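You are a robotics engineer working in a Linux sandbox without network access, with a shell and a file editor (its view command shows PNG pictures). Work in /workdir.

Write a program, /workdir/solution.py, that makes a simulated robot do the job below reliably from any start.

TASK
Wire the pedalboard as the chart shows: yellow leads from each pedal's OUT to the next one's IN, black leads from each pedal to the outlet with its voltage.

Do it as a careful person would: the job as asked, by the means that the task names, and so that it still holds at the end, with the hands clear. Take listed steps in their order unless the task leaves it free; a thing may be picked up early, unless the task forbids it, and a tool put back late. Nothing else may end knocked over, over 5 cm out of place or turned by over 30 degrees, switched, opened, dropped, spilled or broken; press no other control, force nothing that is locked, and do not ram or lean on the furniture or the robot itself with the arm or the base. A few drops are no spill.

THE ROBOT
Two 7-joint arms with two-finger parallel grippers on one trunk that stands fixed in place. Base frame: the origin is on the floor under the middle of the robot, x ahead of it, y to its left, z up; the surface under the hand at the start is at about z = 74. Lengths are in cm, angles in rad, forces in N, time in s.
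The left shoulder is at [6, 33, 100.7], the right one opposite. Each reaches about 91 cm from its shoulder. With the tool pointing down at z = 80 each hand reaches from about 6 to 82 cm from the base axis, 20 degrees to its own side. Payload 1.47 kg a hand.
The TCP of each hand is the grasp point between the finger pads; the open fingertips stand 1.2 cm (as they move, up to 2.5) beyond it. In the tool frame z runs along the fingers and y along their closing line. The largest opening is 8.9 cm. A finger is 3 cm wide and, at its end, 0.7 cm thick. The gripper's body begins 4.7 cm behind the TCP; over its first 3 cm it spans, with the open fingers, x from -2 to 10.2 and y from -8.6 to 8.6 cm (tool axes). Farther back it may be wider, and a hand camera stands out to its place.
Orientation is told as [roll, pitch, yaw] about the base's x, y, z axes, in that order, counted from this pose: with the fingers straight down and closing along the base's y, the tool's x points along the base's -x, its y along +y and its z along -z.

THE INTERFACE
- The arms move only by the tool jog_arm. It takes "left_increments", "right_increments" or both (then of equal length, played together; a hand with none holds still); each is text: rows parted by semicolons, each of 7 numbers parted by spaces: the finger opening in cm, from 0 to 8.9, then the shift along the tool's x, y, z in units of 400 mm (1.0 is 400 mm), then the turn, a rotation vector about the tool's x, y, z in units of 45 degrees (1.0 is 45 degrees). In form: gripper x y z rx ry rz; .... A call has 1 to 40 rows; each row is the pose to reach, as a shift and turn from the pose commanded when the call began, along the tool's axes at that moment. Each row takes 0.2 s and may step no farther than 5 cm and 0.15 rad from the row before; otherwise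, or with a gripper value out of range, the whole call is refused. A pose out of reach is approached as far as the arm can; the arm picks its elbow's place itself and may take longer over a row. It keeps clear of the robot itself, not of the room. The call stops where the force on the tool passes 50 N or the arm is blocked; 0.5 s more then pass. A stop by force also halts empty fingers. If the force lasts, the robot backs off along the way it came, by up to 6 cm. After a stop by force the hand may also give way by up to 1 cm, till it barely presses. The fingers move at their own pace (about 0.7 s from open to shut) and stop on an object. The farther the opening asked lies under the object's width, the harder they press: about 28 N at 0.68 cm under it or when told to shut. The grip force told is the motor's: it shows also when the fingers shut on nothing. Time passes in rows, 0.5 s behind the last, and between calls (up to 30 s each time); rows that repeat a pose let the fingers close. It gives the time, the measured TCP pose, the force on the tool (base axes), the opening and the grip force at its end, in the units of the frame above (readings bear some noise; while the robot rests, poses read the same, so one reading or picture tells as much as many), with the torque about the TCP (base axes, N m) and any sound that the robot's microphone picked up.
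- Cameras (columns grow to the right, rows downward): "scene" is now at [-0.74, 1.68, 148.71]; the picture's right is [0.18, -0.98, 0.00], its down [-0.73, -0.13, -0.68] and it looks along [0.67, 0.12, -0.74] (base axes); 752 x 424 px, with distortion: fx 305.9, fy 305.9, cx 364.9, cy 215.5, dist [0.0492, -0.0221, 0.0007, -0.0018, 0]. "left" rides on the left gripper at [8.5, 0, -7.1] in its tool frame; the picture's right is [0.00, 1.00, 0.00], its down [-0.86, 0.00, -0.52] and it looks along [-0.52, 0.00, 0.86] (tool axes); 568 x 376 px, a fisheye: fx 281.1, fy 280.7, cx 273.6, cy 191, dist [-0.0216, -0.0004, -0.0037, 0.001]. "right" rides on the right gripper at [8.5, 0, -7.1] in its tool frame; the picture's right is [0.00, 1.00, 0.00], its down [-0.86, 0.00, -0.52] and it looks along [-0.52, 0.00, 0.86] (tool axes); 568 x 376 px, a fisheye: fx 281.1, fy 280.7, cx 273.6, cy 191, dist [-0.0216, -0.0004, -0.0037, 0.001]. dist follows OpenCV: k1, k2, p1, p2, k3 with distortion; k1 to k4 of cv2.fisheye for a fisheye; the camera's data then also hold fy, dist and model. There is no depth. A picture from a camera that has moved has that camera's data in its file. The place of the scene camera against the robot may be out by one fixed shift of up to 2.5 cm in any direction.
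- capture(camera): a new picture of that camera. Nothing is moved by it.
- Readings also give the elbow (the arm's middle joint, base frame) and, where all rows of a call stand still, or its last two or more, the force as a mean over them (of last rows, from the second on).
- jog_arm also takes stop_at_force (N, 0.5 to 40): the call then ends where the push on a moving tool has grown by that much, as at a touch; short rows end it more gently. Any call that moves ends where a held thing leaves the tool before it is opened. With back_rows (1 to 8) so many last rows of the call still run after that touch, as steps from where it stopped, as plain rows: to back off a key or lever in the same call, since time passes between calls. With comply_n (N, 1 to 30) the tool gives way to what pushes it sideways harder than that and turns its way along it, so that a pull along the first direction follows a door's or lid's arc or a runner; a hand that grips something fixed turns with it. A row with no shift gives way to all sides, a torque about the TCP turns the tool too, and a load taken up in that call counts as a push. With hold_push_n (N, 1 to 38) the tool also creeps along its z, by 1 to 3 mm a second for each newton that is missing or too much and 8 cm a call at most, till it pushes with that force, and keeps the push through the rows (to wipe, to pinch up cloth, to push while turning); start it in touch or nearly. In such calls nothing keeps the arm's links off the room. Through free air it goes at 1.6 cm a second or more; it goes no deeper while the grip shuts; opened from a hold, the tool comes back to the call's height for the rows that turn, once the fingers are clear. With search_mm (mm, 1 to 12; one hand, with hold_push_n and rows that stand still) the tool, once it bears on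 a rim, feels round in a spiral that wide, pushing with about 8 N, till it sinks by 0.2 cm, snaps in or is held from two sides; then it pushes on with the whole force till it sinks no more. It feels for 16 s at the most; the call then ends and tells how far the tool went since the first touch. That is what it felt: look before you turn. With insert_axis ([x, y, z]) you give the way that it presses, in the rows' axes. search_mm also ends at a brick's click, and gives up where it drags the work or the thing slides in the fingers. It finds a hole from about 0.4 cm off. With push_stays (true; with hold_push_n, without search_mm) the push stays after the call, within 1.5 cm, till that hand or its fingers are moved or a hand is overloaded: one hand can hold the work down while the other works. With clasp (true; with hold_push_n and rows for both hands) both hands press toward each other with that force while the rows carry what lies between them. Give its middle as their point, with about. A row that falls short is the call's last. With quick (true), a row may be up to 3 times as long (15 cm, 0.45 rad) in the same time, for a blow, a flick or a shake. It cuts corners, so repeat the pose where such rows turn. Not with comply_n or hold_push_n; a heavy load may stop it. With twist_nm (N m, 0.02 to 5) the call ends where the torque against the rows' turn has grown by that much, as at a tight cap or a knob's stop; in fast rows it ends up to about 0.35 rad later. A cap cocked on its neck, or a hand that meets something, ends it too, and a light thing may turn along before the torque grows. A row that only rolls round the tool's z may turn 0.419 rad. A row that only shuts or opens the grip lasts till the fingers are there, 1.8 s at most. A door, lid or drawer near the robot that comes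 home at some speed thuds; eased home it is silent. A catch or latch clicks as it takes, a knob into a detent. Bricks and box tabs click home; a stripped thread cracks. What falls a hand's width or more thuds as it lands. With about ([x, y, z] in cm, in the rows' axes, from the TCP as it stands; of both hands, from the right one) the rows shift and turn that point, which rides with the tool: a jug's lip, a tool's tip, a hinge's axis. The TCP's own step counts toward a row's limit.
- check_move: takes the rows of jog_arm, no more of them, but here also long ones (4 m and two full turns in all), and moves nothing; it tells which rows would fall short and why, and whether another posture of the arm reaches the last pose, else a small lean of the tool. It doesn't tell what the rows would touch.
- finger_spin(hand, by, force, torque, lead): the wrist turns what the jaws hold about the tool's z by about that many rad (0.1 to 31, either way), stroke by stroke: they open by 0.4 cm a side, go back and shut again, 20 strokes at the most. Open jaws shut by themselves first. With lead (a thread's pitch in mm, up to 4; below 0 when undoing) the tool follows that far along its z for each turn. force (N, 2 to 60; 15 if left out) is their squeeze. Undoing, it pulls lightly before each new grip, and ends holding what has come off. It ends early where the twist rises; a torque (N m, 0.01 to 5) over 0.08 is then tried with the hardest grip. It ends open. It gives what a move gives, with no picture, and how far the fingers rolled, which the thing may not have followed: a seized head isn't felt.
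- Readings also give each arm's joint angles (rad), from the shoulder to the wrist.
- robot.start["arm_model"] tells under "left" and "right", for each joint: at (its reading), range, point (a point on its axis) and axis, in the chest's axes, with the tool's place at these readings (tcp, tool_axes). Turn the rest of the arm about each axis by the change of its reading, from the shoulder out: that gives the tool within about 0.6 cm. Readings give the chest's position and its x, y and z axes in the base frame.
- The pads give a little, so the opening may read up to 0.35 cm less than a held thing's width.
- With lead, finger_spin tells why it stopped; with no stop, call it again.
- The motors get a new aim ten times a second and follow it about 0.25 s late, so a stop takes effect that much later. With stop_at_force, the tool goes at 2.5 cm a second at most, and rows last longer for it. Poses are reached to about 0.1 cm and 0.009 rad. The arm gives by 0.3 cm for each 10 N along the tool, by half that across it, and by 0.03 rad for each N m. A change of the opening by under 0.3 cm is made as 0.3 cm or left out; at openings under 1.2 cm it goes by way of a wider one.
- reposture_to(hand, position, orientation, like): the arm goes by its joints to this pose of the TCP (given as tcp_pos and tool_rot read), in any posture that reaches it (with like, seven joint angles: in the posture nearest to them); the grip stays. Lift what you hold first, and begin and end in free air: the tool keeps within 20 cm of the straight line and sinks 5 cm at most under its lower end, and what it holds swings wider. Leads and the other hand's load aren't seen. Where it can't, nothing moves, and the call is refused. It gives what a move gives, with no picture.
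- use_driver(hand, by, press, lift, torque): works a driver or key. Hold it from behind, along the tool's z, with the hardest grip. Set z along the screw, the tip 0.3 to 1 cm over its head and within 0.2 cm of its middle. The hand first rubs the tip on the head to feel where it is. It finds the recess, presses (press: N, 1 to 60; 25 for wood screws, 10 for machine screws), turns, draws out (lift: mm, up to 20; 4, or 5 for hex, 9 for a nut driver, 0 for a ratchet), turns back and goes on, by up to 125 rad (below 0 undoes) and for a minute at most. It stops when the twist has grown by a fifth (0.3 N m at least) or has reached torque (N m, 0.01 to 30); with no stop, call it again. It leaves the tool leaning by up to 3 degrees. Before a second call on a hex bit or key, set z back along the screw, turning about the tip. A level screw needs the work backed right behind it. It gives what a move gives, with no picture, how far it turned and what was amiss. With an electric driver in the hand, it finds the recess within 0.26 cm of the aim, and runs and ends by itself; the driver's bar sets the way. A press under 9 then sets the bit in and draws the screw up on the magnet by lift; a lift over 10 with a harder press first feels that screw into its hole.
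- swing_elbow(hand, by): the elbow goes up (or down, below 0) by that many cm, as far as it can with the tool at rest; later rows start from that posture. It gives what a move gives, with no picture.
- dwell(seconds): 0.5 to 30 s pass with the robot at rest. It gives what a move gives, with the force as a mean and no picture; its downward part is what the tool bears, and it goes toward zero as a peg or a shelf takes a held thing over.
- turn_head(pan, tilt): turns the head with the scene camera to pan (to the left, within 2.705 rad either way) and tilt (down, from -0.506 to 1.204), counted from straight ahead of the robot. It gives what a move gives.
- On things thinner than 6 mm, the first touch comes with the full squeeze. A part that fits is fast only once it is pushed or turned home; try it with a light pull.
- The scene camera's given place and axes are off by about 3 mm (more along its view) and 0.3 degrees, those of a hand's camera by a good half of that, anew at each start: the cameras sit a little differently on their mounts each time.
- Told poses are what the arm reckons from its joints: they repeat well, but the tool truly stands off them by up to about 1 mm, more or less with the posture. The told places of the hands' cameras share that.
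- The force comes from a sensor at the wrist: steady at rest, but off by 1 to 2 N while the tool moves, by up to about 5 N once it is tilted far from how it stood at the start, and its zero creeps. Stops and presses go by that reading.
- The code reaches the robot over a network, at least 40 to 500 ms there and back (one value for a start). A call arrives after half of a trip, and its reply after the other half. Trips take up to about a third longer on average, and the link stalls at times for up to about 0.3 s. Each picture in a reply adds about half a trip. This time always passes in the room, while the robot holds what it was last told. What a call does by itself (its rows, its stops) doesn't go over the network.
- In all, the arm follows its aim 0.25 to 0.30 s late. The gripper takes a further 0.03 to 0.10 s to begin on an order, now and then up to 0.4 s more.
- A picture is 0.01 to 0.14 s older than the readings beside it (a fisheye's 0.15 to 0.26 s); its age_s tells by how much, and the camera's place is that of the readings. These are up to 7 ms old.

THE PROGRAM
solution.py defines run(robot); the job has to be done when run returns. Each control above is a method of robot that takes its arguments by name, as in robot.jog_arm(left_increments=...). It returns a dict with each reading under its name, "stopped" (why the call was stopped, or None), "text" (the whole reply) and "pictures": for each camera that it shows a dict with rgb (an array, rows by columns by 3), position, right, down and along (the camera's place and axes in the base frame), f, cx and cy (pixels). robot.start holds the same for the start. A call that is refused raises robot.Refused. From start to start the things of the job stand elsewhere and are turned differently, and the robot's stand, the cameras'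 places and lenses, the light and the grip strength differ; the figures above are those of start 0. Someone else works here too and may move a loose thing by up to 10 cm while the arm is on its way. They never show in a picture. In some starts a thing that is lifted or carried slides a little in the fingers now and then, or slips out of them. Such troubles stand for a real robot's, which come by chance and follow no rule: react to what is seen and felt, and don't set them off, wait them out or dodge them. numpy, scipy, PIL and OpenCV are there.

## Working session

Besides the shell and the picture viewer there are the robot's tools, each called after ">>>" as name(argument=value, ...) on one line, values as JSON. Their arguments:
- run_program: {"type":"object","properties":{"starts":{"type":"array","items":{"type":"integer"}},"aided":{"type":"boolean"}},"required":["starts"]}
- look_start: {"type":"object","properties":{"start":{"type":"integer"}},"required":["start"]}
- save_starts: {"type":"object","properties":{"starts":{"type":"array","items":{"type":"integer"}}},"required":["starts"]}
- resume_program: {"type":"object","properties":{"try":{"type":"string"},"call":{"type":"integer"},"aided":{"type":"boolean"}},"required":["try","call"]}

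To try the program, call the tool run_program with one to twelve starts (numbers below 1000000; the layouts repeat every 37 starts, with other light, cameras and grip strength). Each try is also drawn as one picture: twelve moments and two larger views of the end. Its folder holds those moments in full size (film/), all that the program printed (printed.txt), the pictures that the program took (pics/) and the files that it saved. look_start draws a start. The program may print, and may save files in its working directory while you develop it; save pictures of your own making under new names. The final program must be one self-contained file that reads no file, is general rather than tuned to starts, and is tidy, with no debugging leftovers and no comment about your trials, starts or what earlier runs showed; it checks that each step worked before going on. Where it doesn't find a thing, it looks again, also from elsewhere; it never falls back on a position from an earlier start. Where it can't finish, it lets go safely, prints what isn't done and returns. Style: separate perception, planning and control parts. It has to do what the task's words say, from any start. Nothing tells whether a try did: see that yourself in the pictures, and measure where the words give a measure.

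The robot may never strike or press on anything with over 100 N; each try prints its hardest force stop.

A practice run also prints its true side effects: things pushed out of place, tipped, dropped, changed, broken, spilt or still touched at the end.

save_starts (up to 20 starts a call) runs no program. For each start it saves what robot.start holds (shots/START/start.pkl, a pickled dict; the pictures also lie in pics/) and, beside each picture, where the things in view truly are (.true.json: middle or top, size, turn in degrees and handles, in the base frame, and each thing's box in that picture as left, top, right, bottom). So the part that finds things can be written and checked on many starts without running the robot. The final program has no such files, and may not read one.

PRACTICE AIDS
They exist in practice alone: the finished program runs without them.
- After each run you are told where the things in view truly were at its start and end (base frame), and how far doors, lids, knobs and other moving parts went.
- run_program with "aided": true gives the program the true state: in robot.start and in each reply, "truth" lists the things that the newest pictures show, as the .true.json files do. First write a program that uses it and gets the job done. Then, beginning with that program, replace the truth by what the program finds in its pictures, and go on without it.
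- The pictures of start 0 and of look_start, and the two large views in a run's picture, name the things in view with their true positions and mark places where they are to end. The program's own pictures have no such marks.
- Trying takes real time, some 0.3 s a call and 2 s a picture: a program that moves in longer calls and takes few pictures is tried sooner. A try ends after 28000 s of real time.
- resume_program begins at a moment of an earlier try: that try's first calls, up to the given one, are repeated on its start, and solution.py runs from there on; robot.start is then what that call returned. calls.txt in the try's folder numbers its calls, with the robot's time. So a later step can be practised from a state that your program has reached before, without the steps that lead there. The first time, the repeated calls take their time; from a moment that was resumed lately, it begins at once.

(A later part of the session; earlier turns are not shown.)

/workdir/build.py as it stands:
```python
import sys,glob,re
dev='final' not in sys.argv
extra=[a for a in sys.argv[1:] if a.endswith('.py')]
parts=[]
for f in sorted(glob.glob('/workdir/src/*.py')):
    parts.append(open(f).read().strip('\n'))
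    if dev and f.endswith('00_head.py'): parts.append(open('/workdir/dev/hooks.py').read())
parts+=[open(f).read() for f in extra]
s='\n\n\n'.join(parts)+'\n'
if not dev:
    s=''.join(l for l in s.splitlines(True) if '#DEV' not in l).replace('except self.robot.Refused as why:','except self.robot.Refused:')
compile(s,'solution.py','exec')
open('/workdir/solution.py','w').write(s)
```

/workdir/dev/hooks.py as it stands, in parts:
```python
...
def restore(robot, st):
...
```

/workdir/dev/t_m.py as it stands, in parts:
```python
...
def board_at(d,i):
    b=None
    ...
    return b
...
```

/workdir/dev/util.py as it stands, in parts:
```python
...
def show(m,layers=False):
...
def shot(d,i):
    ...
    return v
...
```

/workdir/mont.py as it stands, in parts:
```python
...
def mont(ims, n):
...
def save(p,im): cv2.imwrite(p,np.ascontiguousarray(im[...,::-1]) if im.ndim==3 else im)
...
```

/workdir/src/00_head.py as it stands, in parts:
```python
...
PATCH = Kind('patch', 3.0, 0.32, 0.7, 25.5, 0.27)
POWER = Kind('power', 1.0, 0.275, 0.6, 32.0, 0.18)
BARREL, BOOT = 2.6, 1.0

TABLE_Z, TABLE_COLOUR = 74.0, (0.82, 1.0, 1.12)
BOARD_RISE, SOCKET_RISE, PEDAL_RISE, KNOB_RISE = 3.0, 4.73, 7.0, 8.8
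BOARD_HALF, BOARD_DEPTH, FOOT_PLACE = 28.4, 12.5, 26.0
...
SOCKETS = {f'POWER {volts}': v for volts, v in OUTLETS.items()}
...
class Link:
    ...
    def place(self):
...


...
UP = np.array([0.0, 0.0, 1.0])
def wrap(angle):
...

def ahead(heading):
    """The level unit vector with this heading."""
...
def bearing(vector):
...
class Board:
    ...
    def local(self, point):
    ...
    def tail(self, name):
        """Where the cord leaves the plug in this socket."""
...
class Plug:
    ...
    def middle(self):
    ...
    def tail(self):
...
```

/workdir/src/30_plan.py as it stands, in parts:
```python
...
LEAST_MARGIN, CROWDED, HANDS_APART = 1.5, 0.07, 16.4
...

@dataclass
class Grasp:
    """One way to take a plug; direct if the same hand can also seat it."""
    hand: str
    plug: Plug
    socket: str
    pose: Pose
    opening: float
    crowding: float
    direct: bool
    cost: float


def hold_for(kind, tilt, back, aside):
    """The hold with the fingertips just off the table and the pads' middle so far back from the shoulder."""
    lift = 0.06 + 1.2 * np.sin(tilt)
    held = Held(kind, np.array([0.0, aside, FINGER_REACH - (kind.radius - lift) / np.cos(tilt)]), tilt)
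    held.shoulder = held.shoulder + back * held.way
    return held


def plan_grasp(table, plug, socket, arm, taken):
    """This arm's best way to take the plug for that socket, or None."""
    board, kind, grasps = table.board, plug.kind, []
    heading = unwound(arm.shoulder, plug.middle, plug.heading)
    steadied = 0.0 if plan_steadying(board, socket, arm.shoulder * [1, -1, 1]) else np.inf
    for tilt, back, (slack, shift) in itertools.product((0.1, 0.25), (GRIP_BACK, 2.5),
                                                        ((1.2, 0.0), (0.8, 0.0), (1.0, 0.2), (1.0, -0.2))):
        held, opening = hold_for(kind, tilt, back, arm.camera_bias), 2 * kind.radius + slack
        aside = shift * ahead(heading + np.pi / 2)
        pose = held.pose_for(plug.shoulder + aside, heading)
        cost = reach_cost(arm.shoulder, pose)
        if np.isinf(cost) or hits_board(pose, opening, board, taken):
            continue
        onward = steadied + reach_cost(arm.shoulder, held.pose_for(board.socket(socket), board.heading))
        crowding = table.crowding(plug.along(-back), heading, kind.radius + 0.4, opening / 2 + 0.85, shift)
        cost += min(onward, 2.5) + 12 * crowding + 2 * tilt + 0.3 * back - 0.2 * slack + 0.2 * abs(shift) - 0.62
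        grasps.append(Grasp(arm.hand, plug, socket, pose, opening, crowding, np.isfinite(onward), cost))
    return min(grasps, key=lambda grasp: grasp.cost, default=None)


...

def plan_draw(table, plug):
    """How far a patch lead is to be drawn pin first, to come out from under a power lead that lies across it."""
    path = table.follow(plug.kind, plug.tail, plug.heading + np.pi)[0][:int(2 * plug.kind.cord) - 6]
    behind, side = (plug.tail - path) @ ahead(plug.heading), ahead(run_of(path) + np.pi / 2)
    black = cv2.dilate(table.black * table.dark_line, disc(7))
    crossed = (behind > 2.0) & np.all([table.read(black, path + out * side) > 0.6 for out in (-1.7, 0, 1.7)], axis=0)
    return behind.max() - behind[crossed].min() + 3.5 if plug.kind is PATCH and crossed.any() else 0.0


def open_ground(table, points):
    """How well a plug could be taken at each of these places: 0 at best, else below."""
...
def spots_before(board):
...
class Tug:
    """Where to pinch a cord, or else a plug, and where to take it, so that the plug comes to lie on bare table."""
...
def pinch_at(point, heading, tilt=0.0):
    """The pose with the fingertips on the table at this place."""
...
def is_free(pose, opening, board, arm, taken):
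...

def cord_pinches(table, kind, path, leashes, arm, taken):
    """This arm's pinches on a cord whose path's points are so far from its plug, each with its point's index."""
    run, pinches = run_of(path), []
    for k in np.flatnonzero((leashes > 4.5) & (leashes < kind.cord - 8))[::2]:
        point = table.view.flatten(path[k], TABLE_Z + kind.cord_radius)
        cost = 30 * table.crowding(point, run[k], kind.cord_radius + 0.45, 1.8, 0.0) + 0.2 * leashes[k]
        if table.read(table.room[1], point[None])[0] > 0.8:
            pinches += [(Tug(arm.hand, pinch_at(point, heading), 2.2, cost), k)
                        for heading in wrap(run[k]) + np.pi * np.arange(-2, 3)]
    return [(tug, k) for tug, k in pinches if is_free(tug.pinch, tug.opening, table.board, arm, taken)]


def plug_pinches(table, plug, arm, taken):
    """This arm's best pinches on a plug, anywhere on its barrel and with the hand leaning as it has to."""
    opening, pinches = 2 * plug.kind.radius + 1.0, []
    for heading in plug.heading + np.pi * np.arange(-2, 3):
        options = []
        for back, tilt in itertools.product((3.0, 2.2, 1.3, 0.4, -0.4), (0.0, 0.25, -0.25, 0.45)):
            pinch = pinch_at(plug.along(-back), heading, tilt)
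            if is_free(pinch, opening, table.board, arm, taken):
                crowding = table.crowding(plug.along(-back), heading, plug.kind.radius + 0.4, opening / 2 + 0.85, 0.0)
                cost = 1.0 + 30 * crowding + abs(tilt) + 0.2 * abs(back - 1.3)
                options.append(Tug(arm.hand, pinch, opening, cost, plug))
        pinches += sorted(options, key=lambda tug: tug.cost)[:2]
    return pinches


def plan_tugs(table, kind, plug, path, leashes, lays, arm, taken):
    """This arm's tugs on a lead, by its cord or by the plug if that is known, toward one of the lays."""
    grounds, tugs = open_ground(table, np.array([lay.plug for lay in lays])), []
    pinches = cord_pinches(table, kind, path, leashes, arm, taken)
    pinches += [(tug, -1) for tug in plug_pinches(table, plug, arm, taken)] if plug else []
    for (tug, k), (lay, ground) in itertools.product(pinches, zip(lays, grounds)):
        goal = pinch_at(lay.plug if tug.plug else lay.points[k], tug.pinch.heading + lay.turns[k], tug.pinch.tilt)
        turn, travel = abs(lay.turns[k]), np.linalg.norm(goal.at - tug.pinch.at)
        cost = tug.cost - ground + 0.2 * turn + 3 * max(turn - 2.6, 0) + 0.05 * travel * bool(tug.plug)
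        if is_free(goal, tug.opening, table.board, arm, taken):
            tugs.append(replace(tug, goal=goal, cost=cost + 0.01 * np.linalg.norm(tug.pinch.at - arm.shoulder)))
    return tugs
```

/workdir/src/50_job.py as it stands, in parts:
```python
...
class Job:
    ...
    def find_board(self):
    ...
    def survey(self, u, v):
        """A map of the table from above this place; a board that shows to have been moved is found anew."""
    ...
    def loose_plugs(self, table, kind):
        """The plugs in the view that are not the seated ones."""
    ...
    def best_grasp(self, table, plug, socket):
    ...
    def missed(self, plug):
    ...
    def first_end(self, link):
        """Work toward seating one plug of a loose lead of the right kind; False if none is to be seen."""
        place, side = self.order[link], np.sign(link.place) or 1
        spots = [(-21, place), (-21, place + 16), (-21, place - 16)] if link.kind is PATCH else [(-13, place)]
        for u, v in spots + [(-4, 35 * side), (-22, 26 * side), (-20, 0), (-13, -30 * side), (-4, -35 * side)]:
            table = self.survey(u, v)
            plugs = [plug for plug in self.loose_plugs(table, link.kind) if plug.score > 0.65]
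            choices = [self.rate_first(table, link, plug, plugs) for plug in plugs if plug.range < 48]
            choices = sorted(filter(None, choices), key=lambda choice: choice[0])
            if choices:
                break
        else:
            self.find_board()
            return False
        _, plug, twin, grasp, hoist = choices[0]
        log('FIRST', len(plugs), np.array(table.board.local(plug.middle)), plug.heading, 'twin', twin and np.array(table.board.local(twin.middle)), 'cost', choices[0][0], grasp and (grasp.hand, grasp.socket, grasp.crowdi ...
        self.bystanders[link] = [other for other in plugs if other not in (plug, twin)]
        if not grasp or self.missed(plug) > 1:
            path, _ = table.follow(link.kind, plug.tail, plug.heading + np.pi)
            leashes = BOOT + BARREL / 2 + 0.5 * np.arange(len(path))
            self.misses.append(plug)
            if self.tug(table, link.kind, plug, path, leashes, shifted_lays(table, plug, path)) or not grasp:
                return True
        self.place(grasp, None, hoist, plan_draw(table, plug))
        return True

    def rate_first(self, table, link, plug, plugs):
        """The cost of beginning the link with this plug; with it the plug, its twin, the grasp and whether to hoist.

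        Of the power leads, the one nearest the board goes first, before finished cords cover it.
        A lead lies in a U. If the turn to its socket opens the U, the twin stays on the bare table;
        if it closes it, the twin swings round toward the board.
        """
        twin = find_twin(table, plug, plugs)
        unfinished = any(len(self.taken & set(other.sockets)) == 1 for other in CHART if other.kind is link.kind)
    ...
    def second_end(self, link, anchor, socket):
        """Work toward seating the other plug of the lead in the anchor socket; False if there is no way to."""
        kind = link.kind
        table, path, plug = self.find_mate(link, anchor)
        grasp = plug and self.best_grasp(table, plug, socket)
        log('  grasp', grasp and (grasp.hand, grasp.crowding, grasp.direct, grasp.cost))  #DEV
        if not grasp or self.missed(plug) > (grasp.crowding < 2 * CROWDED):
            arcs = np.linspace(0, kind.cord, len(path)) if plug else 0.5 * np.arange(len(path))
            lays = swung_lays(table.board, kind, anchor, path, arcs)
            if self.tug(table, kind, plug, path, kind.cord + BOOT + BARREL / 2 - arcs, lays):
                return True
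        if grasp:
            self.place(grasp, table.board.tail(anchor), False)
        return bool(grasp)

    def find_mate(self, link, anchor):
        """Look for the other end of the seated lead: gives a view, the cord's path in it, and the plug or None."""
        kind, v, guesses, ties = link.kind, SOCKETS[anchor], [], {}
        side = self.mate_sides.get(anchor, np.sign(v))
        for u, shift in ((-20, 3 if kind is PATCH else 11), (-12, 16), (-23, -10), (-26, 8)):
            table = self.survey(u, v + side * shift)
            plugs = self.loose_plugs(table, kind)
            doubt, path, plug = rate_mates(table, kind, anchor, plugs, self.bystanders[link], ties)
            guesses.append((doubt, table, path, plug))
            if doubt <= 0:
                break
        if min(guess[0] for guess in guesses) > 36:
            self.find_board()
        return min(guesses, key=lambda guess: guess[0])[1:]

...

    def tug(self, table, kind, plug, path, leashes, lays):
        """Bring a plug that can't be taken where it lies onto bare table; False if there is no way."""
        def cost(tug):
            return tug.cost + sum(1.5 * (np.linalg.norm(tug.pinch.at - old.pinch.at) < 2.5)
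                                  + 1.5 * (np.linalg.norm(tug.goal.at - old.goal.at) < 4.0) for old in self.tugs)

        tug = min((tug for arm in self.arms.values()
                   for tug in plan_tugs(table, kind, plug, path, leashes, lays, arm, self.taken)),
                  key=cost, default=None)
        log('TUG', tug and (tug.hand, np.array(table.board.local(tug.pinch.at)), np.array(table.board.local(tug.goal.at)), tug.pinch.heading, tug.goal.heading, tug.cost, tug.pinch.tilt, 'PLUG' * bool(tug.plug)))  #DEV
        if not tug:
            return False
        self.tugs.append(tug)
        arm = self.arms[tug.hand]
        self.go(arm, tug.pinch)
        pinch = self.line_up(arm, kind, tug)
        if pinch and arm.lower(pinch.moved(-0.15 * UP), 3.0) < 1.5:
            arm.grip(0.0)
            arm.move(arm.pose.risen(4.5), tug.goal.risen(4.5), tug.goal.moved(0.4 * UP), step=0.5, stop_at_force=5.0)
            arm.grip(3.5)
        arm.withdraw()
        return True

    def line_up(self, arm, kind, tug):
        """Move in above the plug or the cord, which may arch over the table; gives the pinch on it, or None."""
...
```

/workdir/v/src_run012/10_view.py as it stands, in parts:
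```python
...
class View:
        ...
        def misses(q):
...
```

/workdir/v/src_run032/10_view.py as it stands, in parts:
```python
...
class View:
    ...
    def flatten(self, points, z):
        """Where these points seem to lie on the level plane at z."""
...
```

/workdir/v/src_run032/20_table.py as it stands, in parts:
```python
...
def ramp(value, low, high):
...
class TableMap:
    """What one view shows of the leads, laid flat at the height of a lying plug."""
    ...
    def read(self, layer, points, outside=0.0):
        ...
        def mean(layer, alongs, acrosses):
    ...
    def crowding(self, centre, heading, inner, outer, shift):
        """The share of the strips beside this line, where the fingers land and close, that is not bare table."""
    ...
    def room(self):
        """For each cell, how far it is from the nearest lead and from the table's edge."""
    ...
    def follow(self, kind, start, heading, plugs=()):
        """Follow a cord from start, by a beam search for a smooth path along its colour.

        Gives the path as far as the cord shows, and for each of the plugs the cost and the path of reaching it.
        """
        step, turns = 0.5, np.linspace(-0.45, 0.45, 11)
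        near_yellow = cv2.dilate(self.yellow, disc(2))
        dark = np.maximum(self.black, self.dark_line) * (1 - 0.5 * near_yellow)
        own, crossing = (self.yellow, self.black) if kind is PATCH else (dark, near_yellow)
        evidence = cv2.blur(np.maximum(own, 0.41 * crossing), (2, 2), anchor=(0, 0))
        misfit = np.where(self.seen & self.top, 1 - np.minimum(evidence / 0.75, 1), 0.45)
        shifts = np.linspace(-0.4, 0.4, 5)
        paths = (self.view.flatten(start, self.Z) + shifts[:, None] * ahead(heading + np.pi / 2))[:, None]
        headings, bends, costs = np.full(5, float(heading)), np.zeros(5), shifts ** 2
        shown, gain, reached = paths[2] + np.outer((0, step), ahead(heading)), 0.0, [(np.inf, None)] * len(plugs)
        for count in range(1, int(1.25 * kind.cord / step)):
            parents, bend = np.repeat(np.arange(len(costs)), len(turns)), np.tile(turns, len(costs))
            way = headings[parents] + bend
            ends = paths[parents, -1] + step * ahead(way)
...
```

```bash
cd /workdir && cp -r src v/src_pre_cord && python - <<'EOF'
p='src/30_plan.py'; s=open(p).read()
old=s[s.index('@dataclass\nclass Lay:'):s.index('@dataclass\nclass Tug:')]
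new='''@dataclass
class Cord:
    """A cord as one view shows it: its path, with each point's distance along it from the loose plug's middle.

    The plug is None if it doesn't show; the tether is where the other end is fast, if it is.
    """
    kind: Kind
    path: np.ndarray
    leashes: np.ndarray
    plug: Plug = None
    tether: np.ndarray = None

    @property
    def arcs(self):
        """Each point's distance along the cord from its other end."""
        return self.kind.cord + STUB - self.leashes


@dataclass
class Lay:
    """A new way for a cord to lie: the place and the turn for each point of its path, and its plug's place."""
    points: np.ndarray
    turns: np.ndarray
    plug: np.ndarray


def run_of(path):
    """The heading at each point of a path, counting whole turns."""
    return np.unwrap(bearing(np.gradient(ndimage.gaussian_filter1d(path, 1.5, axis=0, mode='nearest'), axis=0)))


def is_on_top(table, point):
    return table.read(table.room[1], point[None])[0] > 0.8


def shifted_lays(table, cord):
    """A loose lead moved as it is, so that its plug comes to other places."""
    spots = spots_before(table.board)
    apart = np.linalg.norm(spots - cord.plug.middle, axis=1)
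    best = np.argsort(0.1 * apart + 9 * (apart < 5) - open_ground(table, spots))[:150:5]
    return [Lay(cord.path + spot - cord.plug.middle, np.zeros(len(cord.path)), spot) for spot in spots[best]]


def trailed_lays(cord):
    """A cord dragged straight off from where it is lost to sight, so that its hidden plug comes after it."""
    end = cord.path[cord.leashes.argmin()]
    return [Lay(end + np.outer(cord.leashes + out, way), np.zeros(len(cord.path)), end + out * way)
            for out in (4.0, 7.0, 11.0) for way in ahead(np.radians(np.arange(0, 360, 15)))]


def swung_lays(board, cord):
    """A lead with one plug seated, led straight out and then round a wide bend, which it keeps by itself."""
    steps, outward = np.arange(0, cord.kind.cord + STUB, 0.5), board.heading + np.pi
    index, run = np.minimum(np.round(2 * cord.arcs).astype(int), len(steps) - 1), run_of(cord.path)
    bent, lays = run - run[0] + wrap(run[0] - outward), []
    for share, side, swing in itertools.product((0.3, 0.45, 0.55), (-1, 1), np.radians(np.arange(50, 131, 20))):
        bend = side * swing * ramp(steps - share * cord.kind.cord, -5, 5)
        points = cord.tether - SOCKET_RISE * UP + 0.47 * np.cumsum(ahead(outward + bend), axis=0)
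        lays.append(Lay(points[index], bend[index] - bent, points[-1]))
    return lays


'''
s=s.replace(old,new)
old=s[s.index('def cord_pinches('):s.index('def plug_pinches')]
new='''def cord_pinches(table, cord, arm, taken):
    """This arm's pinches on the cord, each with the index of its point on the path."""
    kind, run, pinches = cord.kind, run_of(cord.path), []
    for k in np.flatnonzero((cord.leashes > 4.5) & (cord.leashes < kind.cord - 8))[::2]:
        point = table.view.flatten(cord.path[k], TABLE_Z + kind.cord_radius)
        cost = 30 * table.crowding(point, run[k], kind.cord_radius + 0.45, 1.8, 0.0) + 0.2 * cord.leashes[k]
        if is_on_top(table, point):
            pinches += [(Tug(arm.hand, pinch_at(point, heading), 2.2, cost), k)
                        for heading in wrap(run[k]) + np.pi * np.arange(-2, 3)]
    return [(tug, k) for tug, k in pinches if is_free(tug.pinch, tug.opening, table.board, arm, taken)]


'''
s=s.replace(old,new)
old=s[s.index('def plan_tugs('):]
new='''def plan_tugs(table, cord, lays, arm, taken):
    """This arm's tugs on a lead, by its cord or by the plug if that is known, toward one of the lays."""
    grounds, tugs = open_ground(table, np.array([lay.plug for lay in lays])), []
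    pinches = cord_pinches(table, cord, arm, taken)
    pinches += [(tug, -1) for tug in plug_pinches(table, cord.plug, arm, taken)] if cord.plug else []
    for (tug, k), (lay, ground) in itertools.product(pinches, zip(lays, grounds)):
        goal = pinch_at(lay.plug if tug.plug else lay.points[k], tug.pinch.heading + lay.turns[k], tug.pinch.tilt)
        turn, travel = abs(lay.turns[k]), np.linalg.norm(goal.at - tug.pinch.at)
        cost = tug.cost - ground + 0.2 * turn + 3 * max(turn - 2.6, 0) + 0.05 * travel * bool(tug.plug)
        slack = cord.tether is None or tug.plug or np.linalg.norm((goal.at - cord.tether)[:2]) < cord.arcs[k]
        if slack and is_on_top(table, goal.at) and is_free(goal, tug.opening, table.board, arm, taken):
            tugs.append(replace(tug, goal=goal, cost=cost + 0.01 * np.linalg.norm(tug.pinch.at - arm.shoulder)))
    return tugs
'''
s=s.replace(old,new)
s=s.replace('''def plan_draw(table, plug):''','''def find_stray(table, kind):
    """The path of a cord that shows outside the finished ones, though its plugs don't; or None."""
    u, v = table.board.local(table.grid)
    cord = table.yellow if kind is PATCH else table.black * table.dark_line
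    outside = ramp(np.maximum(abs(v) - 24, -u - 19), 0, 4) * (table.room[1] > 1.5) * (u < BOARD_DEPTH)
    evidence = cv2.blur(cord, (3, 3)) * outside
    if evidence.max() < 0.5:
        return None
    point, headings = table.grid.reshape(-1, 3)[evidence.argmax()], np.radians(np.arange(0, 180, 10))
    lines = point + np.linspace(-1.5, 1.5, 13)[:, None, None] * ahead(headings)
    heading = headings[table.read(cord, lines).mean(0).argmax()]
    back, forth = (table.follow(kind, point, heading + turn)[0] for turn in (np.pi, 0))
    return np.vstack([back[::-1], forth[1:]]) if len(back) + len(forth) > 14 else None


def plan_draw(table, plug):''')
open(p,'w').write(s)

p='src/00_head.py'; s=open(p).read()
s=s.replace("BARREL, BOOT = 2.6, 1.0\n","BARREL, BOOT = 2.6, 1.0\nSTUB = BARREL / 2 + BOOT    # from a plug's middle to its cord\n")
open(p,'w').write(s)

p='src/50_job.py'; s=open(p).read()
old=s[s.index("        place, side = self.order[link], np.sign(link.place) or 1"):s.index("        _, plug, twin, grasp, hoist = choices[0]")]
new='''        place, side, tables = self.order[link], np.sign(link.place) or 1, []
        spots = [(-21, place), (-21, place + 16), (-21, place - 16)] if link.kind is PATCH else [(-13, place)]
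        for u, v in spots + [(-4, 35 * side), (-22, 26 * side), (-20, 0), (-13, -30 * side), (-4, -35 * side)]:
            table = self.survey(u, v)
            tables.append(table)
            plugs = [plug for plug in self.loose_plugs(table, link.kind) if plug.score > 0.65]
            choices = [self.rate_first(table, link, plug, plugs) for plug in plugs if plug.range < 48]
            choices = sorted(filter(None, choices), key=lambda choice: choice[0])
            if choices:
                break
        else:
            if any(self.fetch_stray(table, link.kind) for table in tables):
                return True
            self.find_board()
            return False
'''
s=s.replace(old,new)
old=s[s.index("            leashes = BOOT + BARREL / 2 + 0.5 * np.arange(len(path))"):s.index("        self.place(grasp, None, hoist, plan_draw")]
new='''            cord = Cord(link.kind, path, STUB + 0.5 * np.arange(len(path)), plug)
            self.misses.append(plug)
            if self.tug(table, cord, shifted_lays(table, cord)) or not grasp:
                return True
'''
s=s.replace(old,new)
s=s.replace('''    def rate_first(self''','''    def fetch_stray(self, table, kind):
        """Drag a lead whose plugs are hidden onto bare table, by either end in turn; False if this view shows none."""
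        path = find_stray(table, kind)
        if path is None:
            return False
        cord = Cord(kind, path[::(-1) ** len(self.tugs)], 2 * STUB + 0.5 * np.arange(len(path)))
        return self.tug(table, cord, trailed_lays(cord))

    def rate_first(self''')
old=s[s.index("        kind = link.kind\n        table, path, plug = self.find_mate"):s.index("    def find_mate")]
new='''        kind, tail = link.kind, self.board.tail(anchor)
        table, path, plug = self.find_mate(link, anchor)
        grasp = plug and self.best_grasp(table, plug, socket)
        log('  grasp', grasp and (grasp.hand, grasp.crowding, grasp.direct, grasp.cost))  #DEV
        if not grasp or self.missed(plug) > (grasp.crowding < 2 * CROWDED):
            arcs = np.linspace(0, kind.cord, len(path)) if plug else 0.5 * np.arange(len(path))
            cord = Cord(kind, path, kind.cord + STUB - arcs, plug, tail)
            overhangs = not plug and not is_on_top(table, path[-1] + 2 * (path[-1] - path[-2]))
            if overhangs and self.tug(table, cord, trailed_lays(cord)):
                return True
            if self.tug(table, cord, swung_lays(table.board, cord)):
                return True
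        if grasp:
            self.place(grasp, tail, False)
        return bool(grasp)

'''
s=s.replace(old,new)
s=s.replace("def tug(self, table, kind, plug, path, leashes, lays):","def tug(self, table, cord, lays):")
s=s.replace('''        tug = min((tug for arm in self.arms.values()
                   for tug in plan_tugs(table, kind, plug, path, leashes, lays, arm, self.taken)),
                  key=cost, default=None)''','''        tug = min((tug for arm in self.arms.values() for tug in plan_tugs(table, cord, lays, arm, self.taken)),
                  key=cost, default=None)''')
s=s.replace("pinch = self.line_up(arm, kind, tug)","pinch = self.line_up(arm, cord.kind, tug)")
s=s.replace("        kind, tail = link.kind, self.board.tail(anchor)\n        table, path, plug = self.find_mate(link, anchor)\n","        table, path, plug = self.find_mate(link, anchor)\n        kind, tail = link.kind, table.board.tail(anchor)\n")
open(p,'w').write(s)
EOF
cat > dev/t_stray.py <<'EOF'
from dev.t_m import *
class A:
    def __init__(s,hand): s.hand=hand; s.shoulder=np.array([6,33 if hand=='left' else -33,100.7]); s.camera_bias=0
arms=[A('left'),A('right')]; ims=[]
def log(*a): pass
import dev.util as U; U.log=log
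taken=set(SOCKETS)
for spec in sys.argv[1:]:
    if ':' in spec: d,spec=spec.split(':'); d=d if '_' in d else d.replace('s','_start')
    i,*anchor=spec.split('@'); i=int(i); m=TableMap(shot(d,i),board_at(d,i)); im=show(m); t0=time.time()
    if anchor:
        a=anchor[0].replace('_',' '); kind=POWER if a[-1]=='V' else PATCH
        path=m.follow(kind,m.board.tail(a),m.board.heading+np.pi)[0]
        cords=[Cord(kind,path,kind.cord+STUB-0.5*np.arange(len(path)),None,m.board.tail(a))]
        print('overhangs',not is_on_top(m, path[-1] + 2 * (path[-1] - path[-2])))
    else:
        path=find_stray(m,POWER)
        cords=[] if path is None else [Cord(POWER,path[::k],2*STUB+0.5*np.arange(len(path))) for k in (1,-1)]
    for c,col in zip(cords,((255,0,0),(0,255,0))):
        cv2.polylines(im,[np.array([pt(m,q) for q in path])],False,(255,0,255),1)
        tug=min((t for arm in arms for t in plan_tugs(m,c,trailed_lays(c),arm,taken)),key=lambda t:t.cost,default=None)
        if tug:
            cv2.arrowedLine(im,pt(m,tug.pinch.at),pt(m,tug.goal.at),col,2); print(d,i,len(path)/2,tug.hand,np.array(m.board.local(tug.pinch.at)),np.array(m.board.local(tug.goal.at)),round(float(tug.cost),1),round(time.time()-t0,1))
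    if not cords: print(d,i,'none')
    ims.append(cv2.resize(up(im),None,fx=0.6,fy=0.6,interpolation=cv2.INTER_AREA))
save('v/a.png',mont(ims,4))
EOF
python -m dev.t_stray 035s130:53 54 55 57 035s147:86 87 88 90 035s135:35@FUZZ_9V 45@FUZZ_9V 65@FUZZ_9V 85@FUZZ_9V 026s49:64@DELAY_12V 035s132:48@FUZZ_9V 029s25:68@DELAY_12V 028s34:59@REVERB_24V
```

```text
035_start130 53 37.0 right [-22.09 -41.46] [-14.7  -29.27] 2.3 1.4
035_start130 53 37.0 right [-20.22 -43.96] [-11.9  -35.59] 1.3 2.3
035_start130 54 65.5 right [-22.24 -41.25] [-15.06 -29.37] 2.3 1.5
035_start130 55 37.0 right [-26.21 -42.71] [-11.76 -35.48] 1.7 1.1
035_start130 55 37.0 right [-21.33 -42.69] [-16.15 -31.06] 1.9 1.8
035_start130 57 none
035_start147 86 70.5 left [-12.    -5.15] [-18.44   1.92] 1.7 1.9
035_start147 86 70.5 right [ -7.   -20.84] [-23.   -44.04] 10.8 2.0
035_start147 88 70.5 left [-10.56  -4.61] [-18.24  -0.84] 1.7 2.3
035_start147 88 70.5 left [-11.99  -6.15] [-16.63   0.91] 1.5 4.1
035_start147 90 none
overhangs True
035_start135 35 34.5 left [-22.33  17.14] [-6.58 15.45] 3.7 0.8
overhangs True
035_start135 45 22.0 left [-21.27  26.06] [-4.19 36.97] 3.3 0.5
overhangs True
035_start135 65 22.5 left [-20.59  27.33] [-0.44 39.06] 3.9 0.6
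overhangs True
035_start135 85 25.0 left [-21.57  14.27] [-7.24  4.67] 2.7 0.8
overhangs True
026_start49 64 35.5 right [-20.95 -27.6 ] [-12.47 -20.02] 1.4 1.5
overhangs True
035_start132 48 35.5 left [-20.08   6.77] [-16.82  -3.59] 1.3 1.0
overhangs False
029_start25 68 26.5 right [-18.65  -4.55] [-10.63 -20.51] 3.5 1.0
overhangs False
028_start34 59 35.5 right [-14.41  -4.07] [-25.47  -8.29] 1.6 1.2
```

View /workdir/v/a.png

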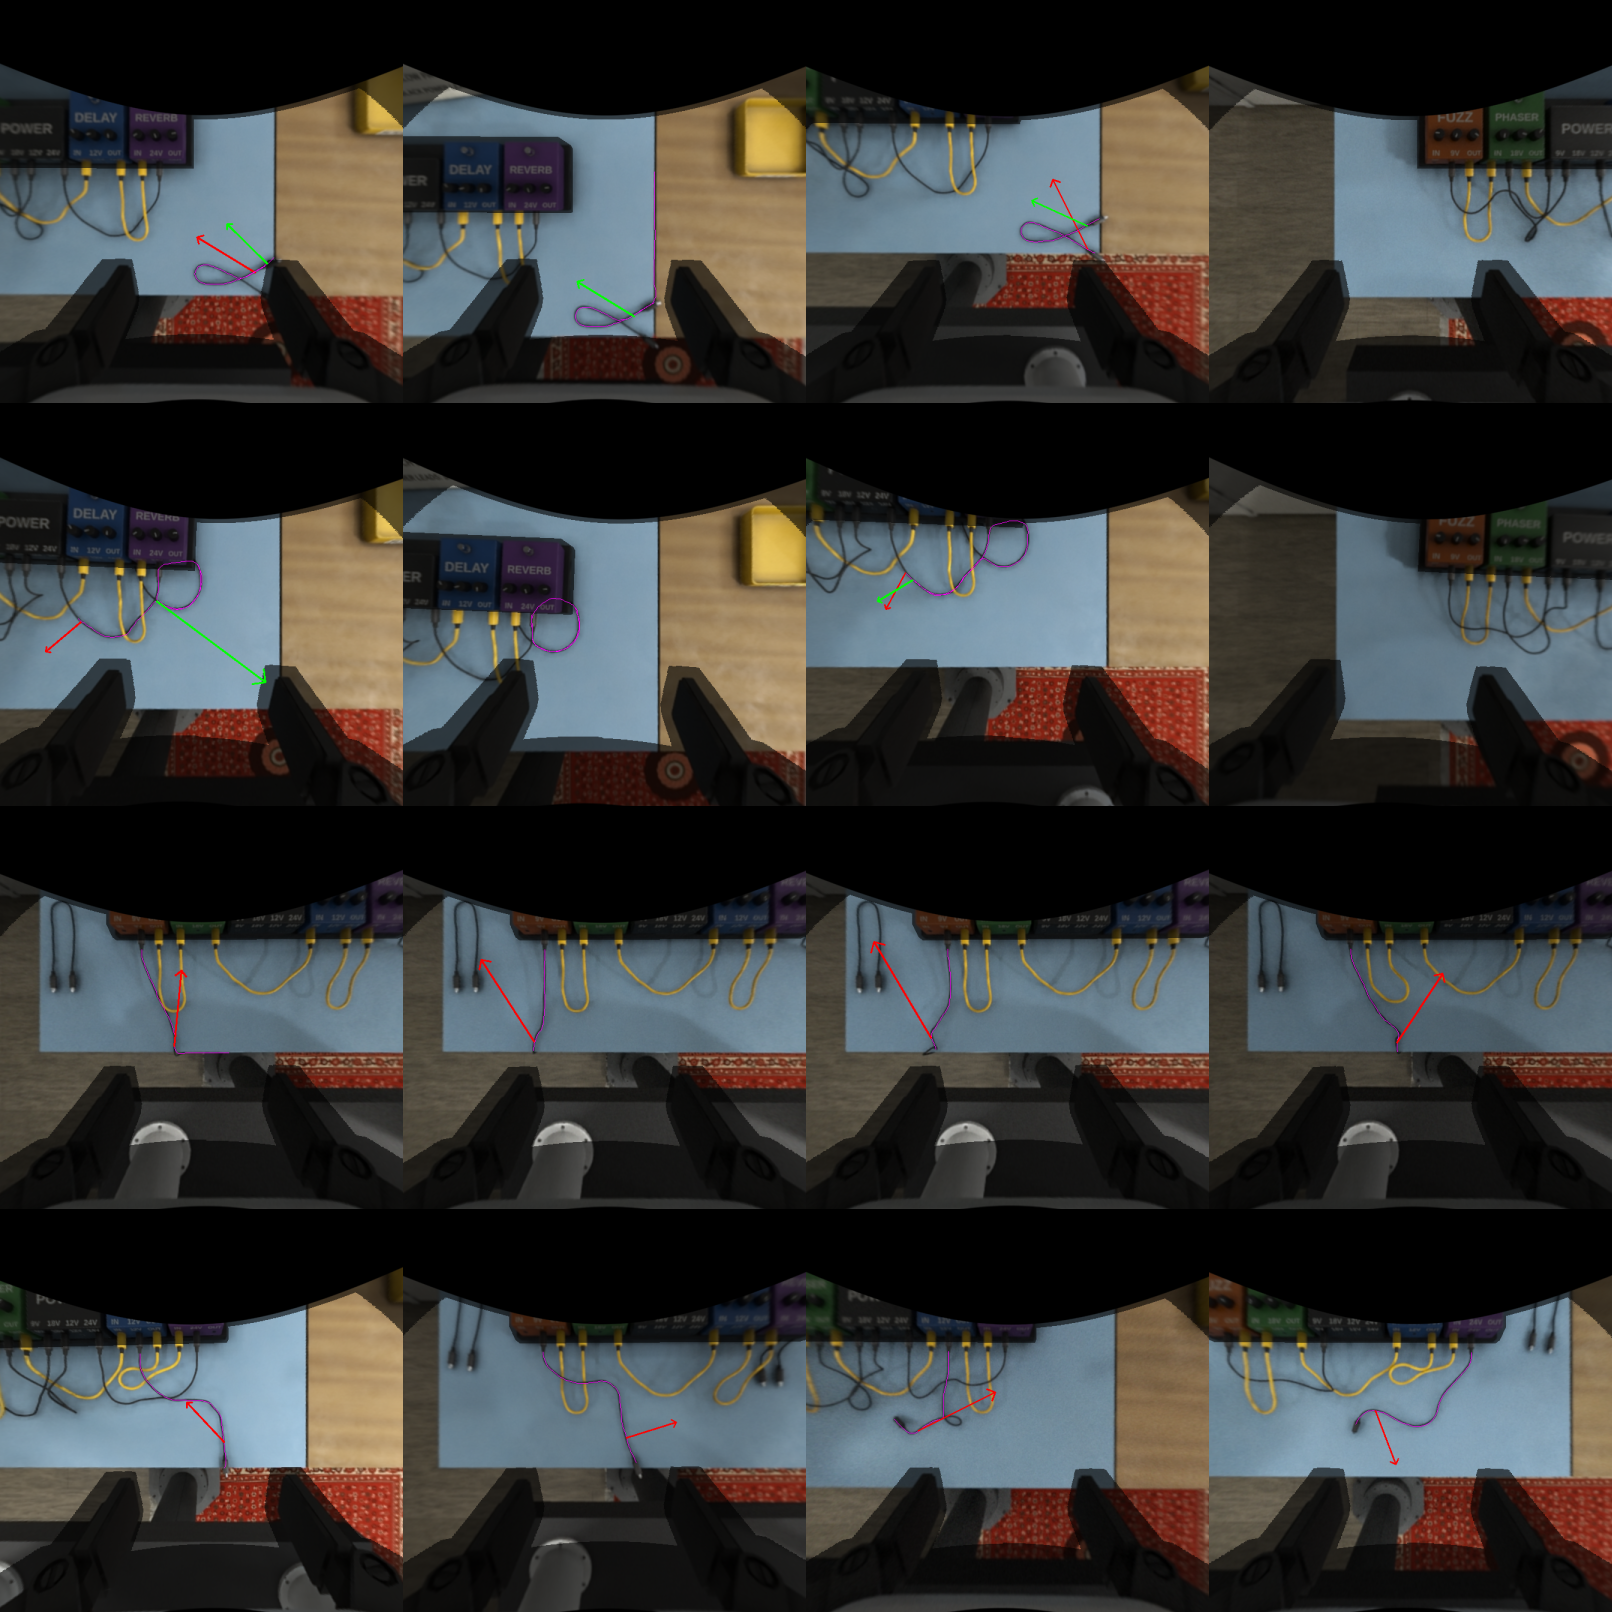

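```bash
cd /workdir && python - <<'EOF'
p='src/20_table.py'; s=open(p).read()
s=s.replace("misfit = np.where(self.seen & self.top, 1 -","misfit = np.where(self.seen & (self.room[1] > 0.5), 1 -")
open(p,'w').write(s)
p='src/30_plan.py'; s=open(p).read()
s=s.replace('''    back, forth = (table.follow(kind, point, heading + turn)[0] for turn in (np.pi, 0))
''','''    halves = [table.follow(kind, point, heading + turn)[0] for turn in (np.pi, 0)]
    back, forth = (half[np.cumsum(table.read(table.hidden, half)) == 0] for half in halves)
''')
open(p,'w').write(s)
EOF
python -m dev.t_stray 035s130:53 54 55 56 035s147:86 87 88 109 035s135:35@FUZZ_9V 40@FUZZ_9V 50@FUZZ_9V 60@FUZZ_9V
```

```text
035_start130 53 35.0 right [-20.43 -43.97] [-12.1 -35.6] 1.7 1.4
035_start130 53 35.0 right [-20.22 -43.96] [-11.9  -35.59] 1.3 2.3
035_start130 54 37.0 right [-22.1  -41.49] [-11.98 -31.3 ] 2.1 1.5
035_start130 54 37.0 right [-22.46 -40.8 ] [-11.24 -30.54] 2.3 2.4
035_start130 55 36.5 right [-22.07 -41.53] [-12.19 -31.22] 2.1 1.5
035_start130 55 36.5 right [-21.18 -42.95] [-13.29 -32.66] 1.9 2.3
035_start130 56 30.0 right [-22.76 -41.03] [-15.89 -30.53] 1.5 1.5
035_start130 56 30.0 right [-24.96 -41.06] [-13.73 -29.66] 1.6 2.4
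035_start147 86 38.5 left [-12.    -5.15] [-18.44   1.92] 1.7 2.0
035_start147 86 38.5 right [ -8.09 -19.45] [-25.76 -14.44] 14.4 2.1
035_start147 88 38.0 left [-10.56  -4.61] [-18.24  -0.84] 1.7 2.1
035_start147 88 38.0 right [ -8.34 -19.09] [-25.13 -45.28] 14.5 2.2
035_start147 109 38.0 left [-10.89  -5.13] [-17.17   0.43] 1.5 1.7
035_start147 109 38.0 right [ -8.29 -19.32] [-25.69 -14.54] 14.6 1.8
overhangs True
035_start135 35 23.0 left [-21.31  16.91] [-10.65  38.5 ] 3.4 0.7
overhangs True
035_start135 40 23.0 left [-20.83  19.04] [-4.8 35.3] 3.3 0.7
overhangs True
035_start135 50 24.0 left [-20.85  16.42] [-10.61  36.01] 3.3 0.8
overhangs True
035_start135 60 26.0 left [-21.98  11.2 ] [-6.1  11.07] 2.4 0.9
```

View /workdir/v/a.png

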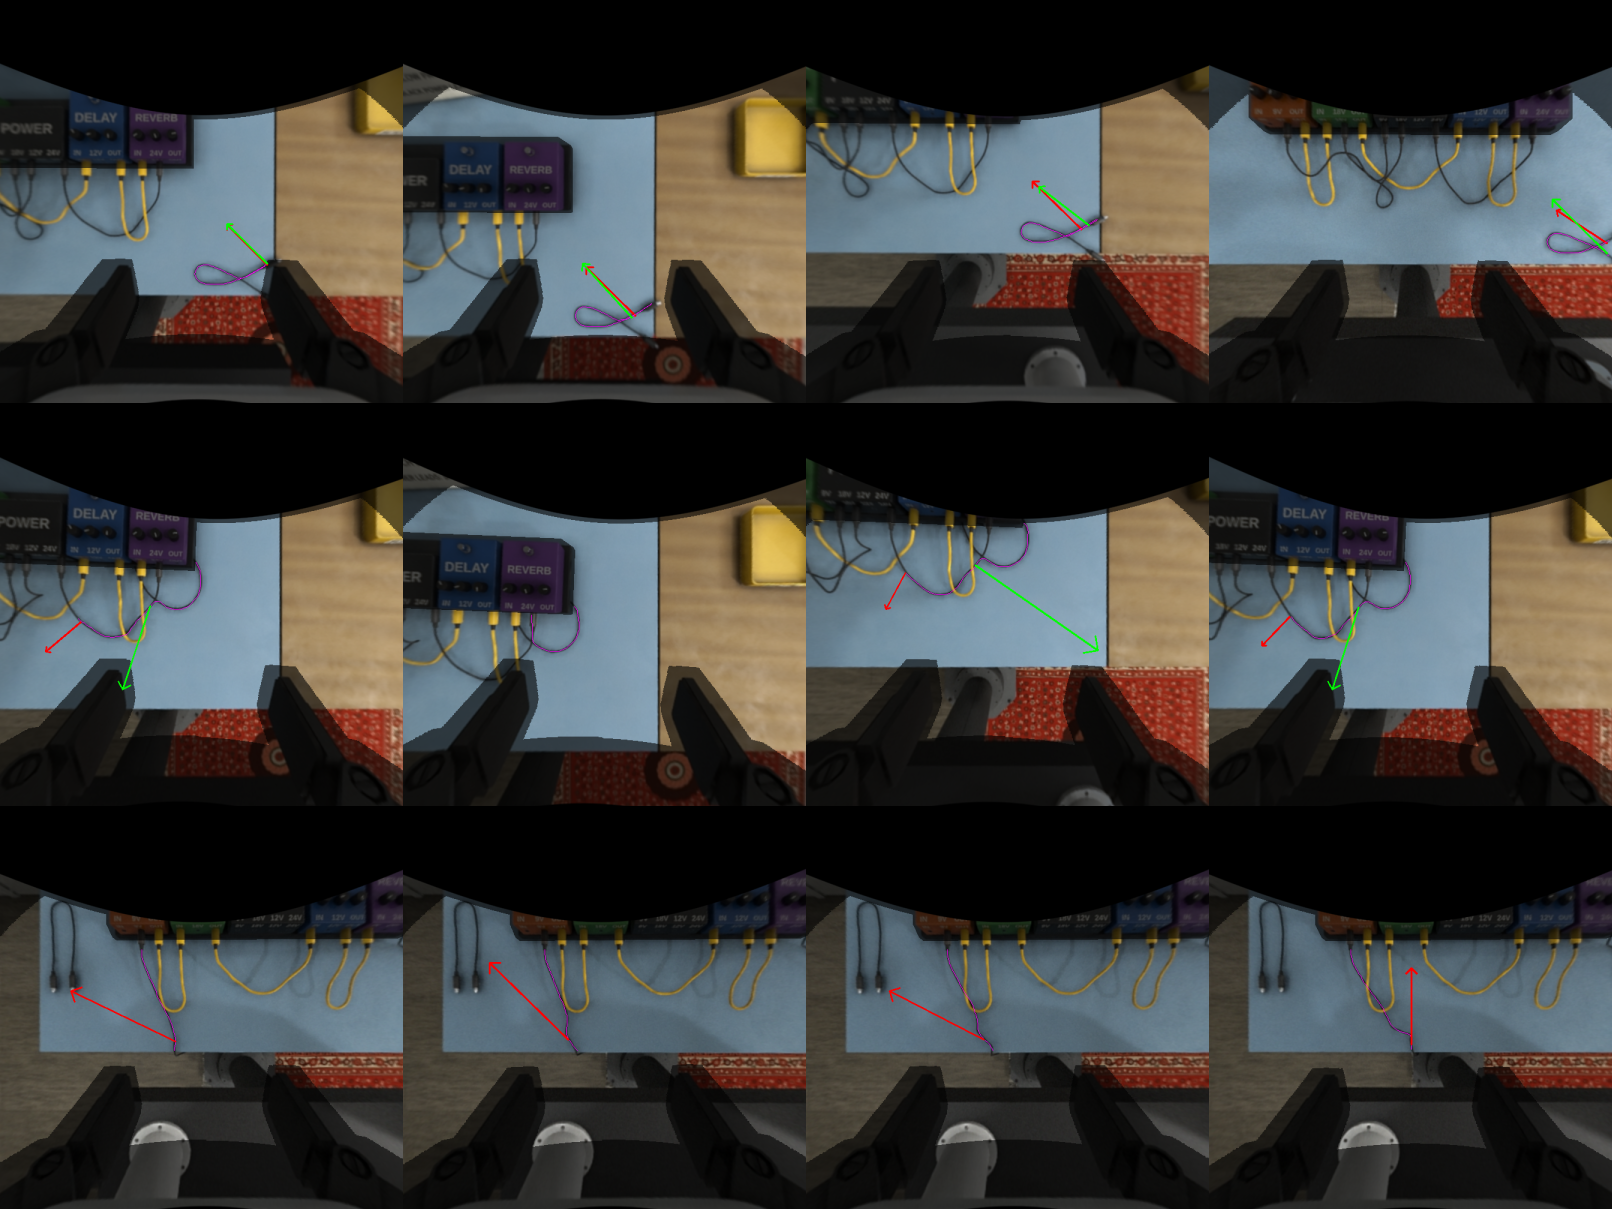

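```bash
cd /workdir && python - <<'EOF'
p='src/30_plan.py'; s=open(p).read()
old=s[s.index('def find_stray'):s.index('def plan_draw')]
new='''def find_stray(table, kind):
    """The path of a cord as far as it shows outside the finished ones, or None."""
    u, v = table.board.local(table.grid)
    cord = table.yellow if kind is PATCH else table.black * table.dark_line
    outside = ramp(np.maximum(abs(v) - 23, -u - 19), 0, 4) * (table.hidden == 0)
    evidence = cv2.blur(cord, (3, 3)) * outside * (table.room[1] > 1.5) * (u < BOARD_DEPTH)
    if evidence.max() < 0.5:
        return None
    point, headings = table.grid.reshape(-1, 3)[evidence.argmax()], np.radians(np.arange(0, 180, 10))
    lines = point + np.linspace(-1.5, 1.5, 13)[:, None, None] * ahead(headings)
    heading = headings[table.read(cord, lines).mean(0).argmax()]
    halves = [table.follow(kind, point, heading + turn)[0] for turn in (np.pi, 0)]
    back, forth = (half[np.cumsum(table.read(outside, half) == 0) == 0] for half in halves)
    return np.vstack([back[::-1], forth[1:]]) if len(back) + len(forth) > 14 else None


'''
s=s.replace(old,new)
open(p,'w').write(s)
EOF
python -m dev.t_stray 035s130:53 54 55 56 035s147:86 87 88 109
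cat > dev/mk.py <<'EOF'
import sys
# python dev/mk.py RUN CALL 'code'  -> dev/e99.py
run,call,code=sys.argv[1],int(sys.argv[2]),sys.argv[3]
st=[eval(l) for l in open(f'/workdir/runs/{run}/states.txt')]
s=[x for x in st if x['call']==call]
if not s: print('calls',[x['call'] for x in st]); sys.exit(1)
open('/workdir/dev/e99.py','w').write(f"def run(robot):\n    J=restore(robot,{s[0]!r})\n    {code}\n    log('END'); [J.survey(-17, v) for v in (12, -12)]\n")
EOF
python dev/mk.py 035_start130 448 "J.wire(CHART[6]); J.inspect()" && python build.py dev/e99.py
```

```text
035_start130 53 35.0 right [-20.43 -43.97] [-12.1 -35.6] 1.7 1.4
035_start130 53 35.0 right [-20.22 -43.96] [-11.9  -35.59] 1.3 2.3
035_start130 54 37.0 right [-22.1  -41.49] [-11.98 -31.3 ] 2.1 1.6
035_start130 54 37.0 right [-22.46 -40.8 ] [-11.24 -30.54] 2.3 2.4
035_start130 55 36.5 right [-22.07 -41.53] [-12.19 -31.22] 2.1 1.2
035_start130 55 36.5 right [-21.18 -42.95] [-13.29 -32.66] 1.9 2.0
035_start130 56 30.0 right [-22.76 -41.03] [-15.89 -30.53] 1.5 1.4
035_start130 56 30.0 right [-24.96 -41.06] [-13.73 -29.66] 1.6 2.2
calls [9, 41, 76, 76, 110, 144, 144, 177, 210, 210, 223, 262, 295, 295, 335, 368, 368, 415, 447, 447, 466, 484, 497, 516, 534, 547, 566, 584]
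```

```bash
cd /workdir && python dev/mk.py 035_start130 447 "J.wire(CHART[6]); J.inspect()" && python build.py dev/e99.py
```

```text
(no output)
```

>>> resume_program(try="035_start130", call=447)

```text
start 130: the program ran to its end; ended at 1505 s after 272 calls; force stops 0; side effects: none; picture: runs/037_start130/film.png
truly, at the start (base frame, cm): patch lead middle [39.2, 25.3, 74.3]; patch plug middle [39.5, 34.8, 74.7], turned -33.0 degrees; patch plug middle [43.4, 33.8, 74.7], turned -51.0 degrees; patch lead middle [51.9, -14.0, 74.3]; patch plug middle [50.9, -4.5, 74.7], turned -30.0 degrees; patch plug middle [54.9, -4.9, 74.7], turned -36.0 degrees; patch lead middle [43.9, -22.8, 74.3]; patch plug middle [44.0, -13.2, 74.7], turned -36.0 degrees; patch plug middle [47.9, -14.1, 74.7], turned -42.0 degrees; power lead middle [72.1, 43.2, 74.3]; power plug middle [62.6, 39.6, 74.6], turned 82.0 degrees; power plug middle [62.0, 43.5, 74.6], turned -16.0 degrees; power lead middle [63.2, 33.2, 74.2]; power plug middle [55.2, 27.1, 74.6], turned 116.0 degrees; power plug middle [53.4, 30.7, 74.6], turned -23.0 degrees; power lead middle [59.5, -26.2, 74.3]
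truly, at the end (base frame, cm): patch lead middle [48.5, 15.3, 77.5]; patch plug middle [57.8, 17.2, 78.7], turned 90.0 degrees; patch plug middle [57.7, 13.2, 78.7], turned -162.0 degrees; patch lead middle [49.5, -1.6, 77.8]; patch plug middle [57.5, 6.8, 78.7], turned -94.0 degrees; patch plug middle [57.3, -10.7, 78.7], turned -93.0 degrees; patch lead middle [48.8, -21.6, 80.2]; patch plug middle [57.1, -17.1, 78.7], turned 89.0 degrees; patch plug middle [57.0, -21.1, 78.7], turned -118.0 degrees; power lead middle [48.2, 4.2, 76.7]; power plug middle [56.4, -0.3, 78.7], turned 95.0 degrees; power plug middle [56.6, 10.0, 78.7], turned 94.0 degrees; power lead middle [50.8, 10.8, 78.0]; power plug middle [56.5, 2.7, 78.7], turned -99.0 degrees; power plug middle [56.8, 20.4, 78.7], turned 93.0 degrees; power lead middle [47.7, -14.5, 76.9]
```

```bash
cd /workdir; python dev/hl.py 037_start130 | sed -E 's/RUNIN \[[^g]*//' | cut -c1-220; cat runs/037_start130/printed.txt | tail -5
```

```text
== DELAY 12V, POWER 12V
 a0 #0c450 TUG(-21,-43>-12,-35) THUD@468
 a1 #7c474 F1(-12,-36)notwin r H0.00 g1.20:1.98 g1.20:1.96 SNAP
 a2 #11c507 M- M- M- M(-9,8)h-1.9 409/-3  nograsp TUG(-13,-11>-14,-12)
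 a3 #17c529 M- M- M- M(-9,8)h-1.9 444/-2  nograsp TUG(-7,-21>-17,-21)
 a4 #22c549 M- M- M- M(-9,8)h-1.9 407/-4  nograsp TUG(-12,-17>-11,-22)
 a5 #27c570 M(-2,-28)h0.1 13/12  nograsp TUG(-7,-28>-14,-27)
 a6 #30c584 M(-2,-28)h0.1 14/11  nograsp TUG(-4,-28>-7,-35) SHIFT None
 a7 #32c591 M(-2,-28)h0.1 14/11  nograsp TUG(-7,-28>-19,-27)
 a8 #35c605 M(-2,-28)h0.0 14/11  nograsp TUG(-16,-20>-19,-17)
 a9 #37c618 NOBOARD ANEW DELAY 12V False
 a10 #38c622 M(-2,-28)h-0.0 15/10  nograsp TUG(-17,-17>-19,-11)
 a11 #40c634 M(-2,-28)h-0.0 14/11  nograsp TUG(-15,-15>-14,-18)
 a12 #42c646 M(-2,-28)h0.0 14/11  nograsp TUG(-4,-28>-21,-33) SHIFT None
 a13 #44c653 M(-2,-28)h0.0 15/10  nograsp TUG(-16,-22>-11,-24)
 a14 #46c665 M(-2,-28)h0.0 15/10 M(-2,-27)h-0.0 16/4 M(-1,-30)h0.0 14/8 M(-1,0)h1.5 52/-4  nograsp TUG(-14,-23>-22,-17)
 a15 #51c685 M(-2,-28)h-0.0 15/10  nograsp TUG(-15,-15>-15,-7) NOBOARD END
```

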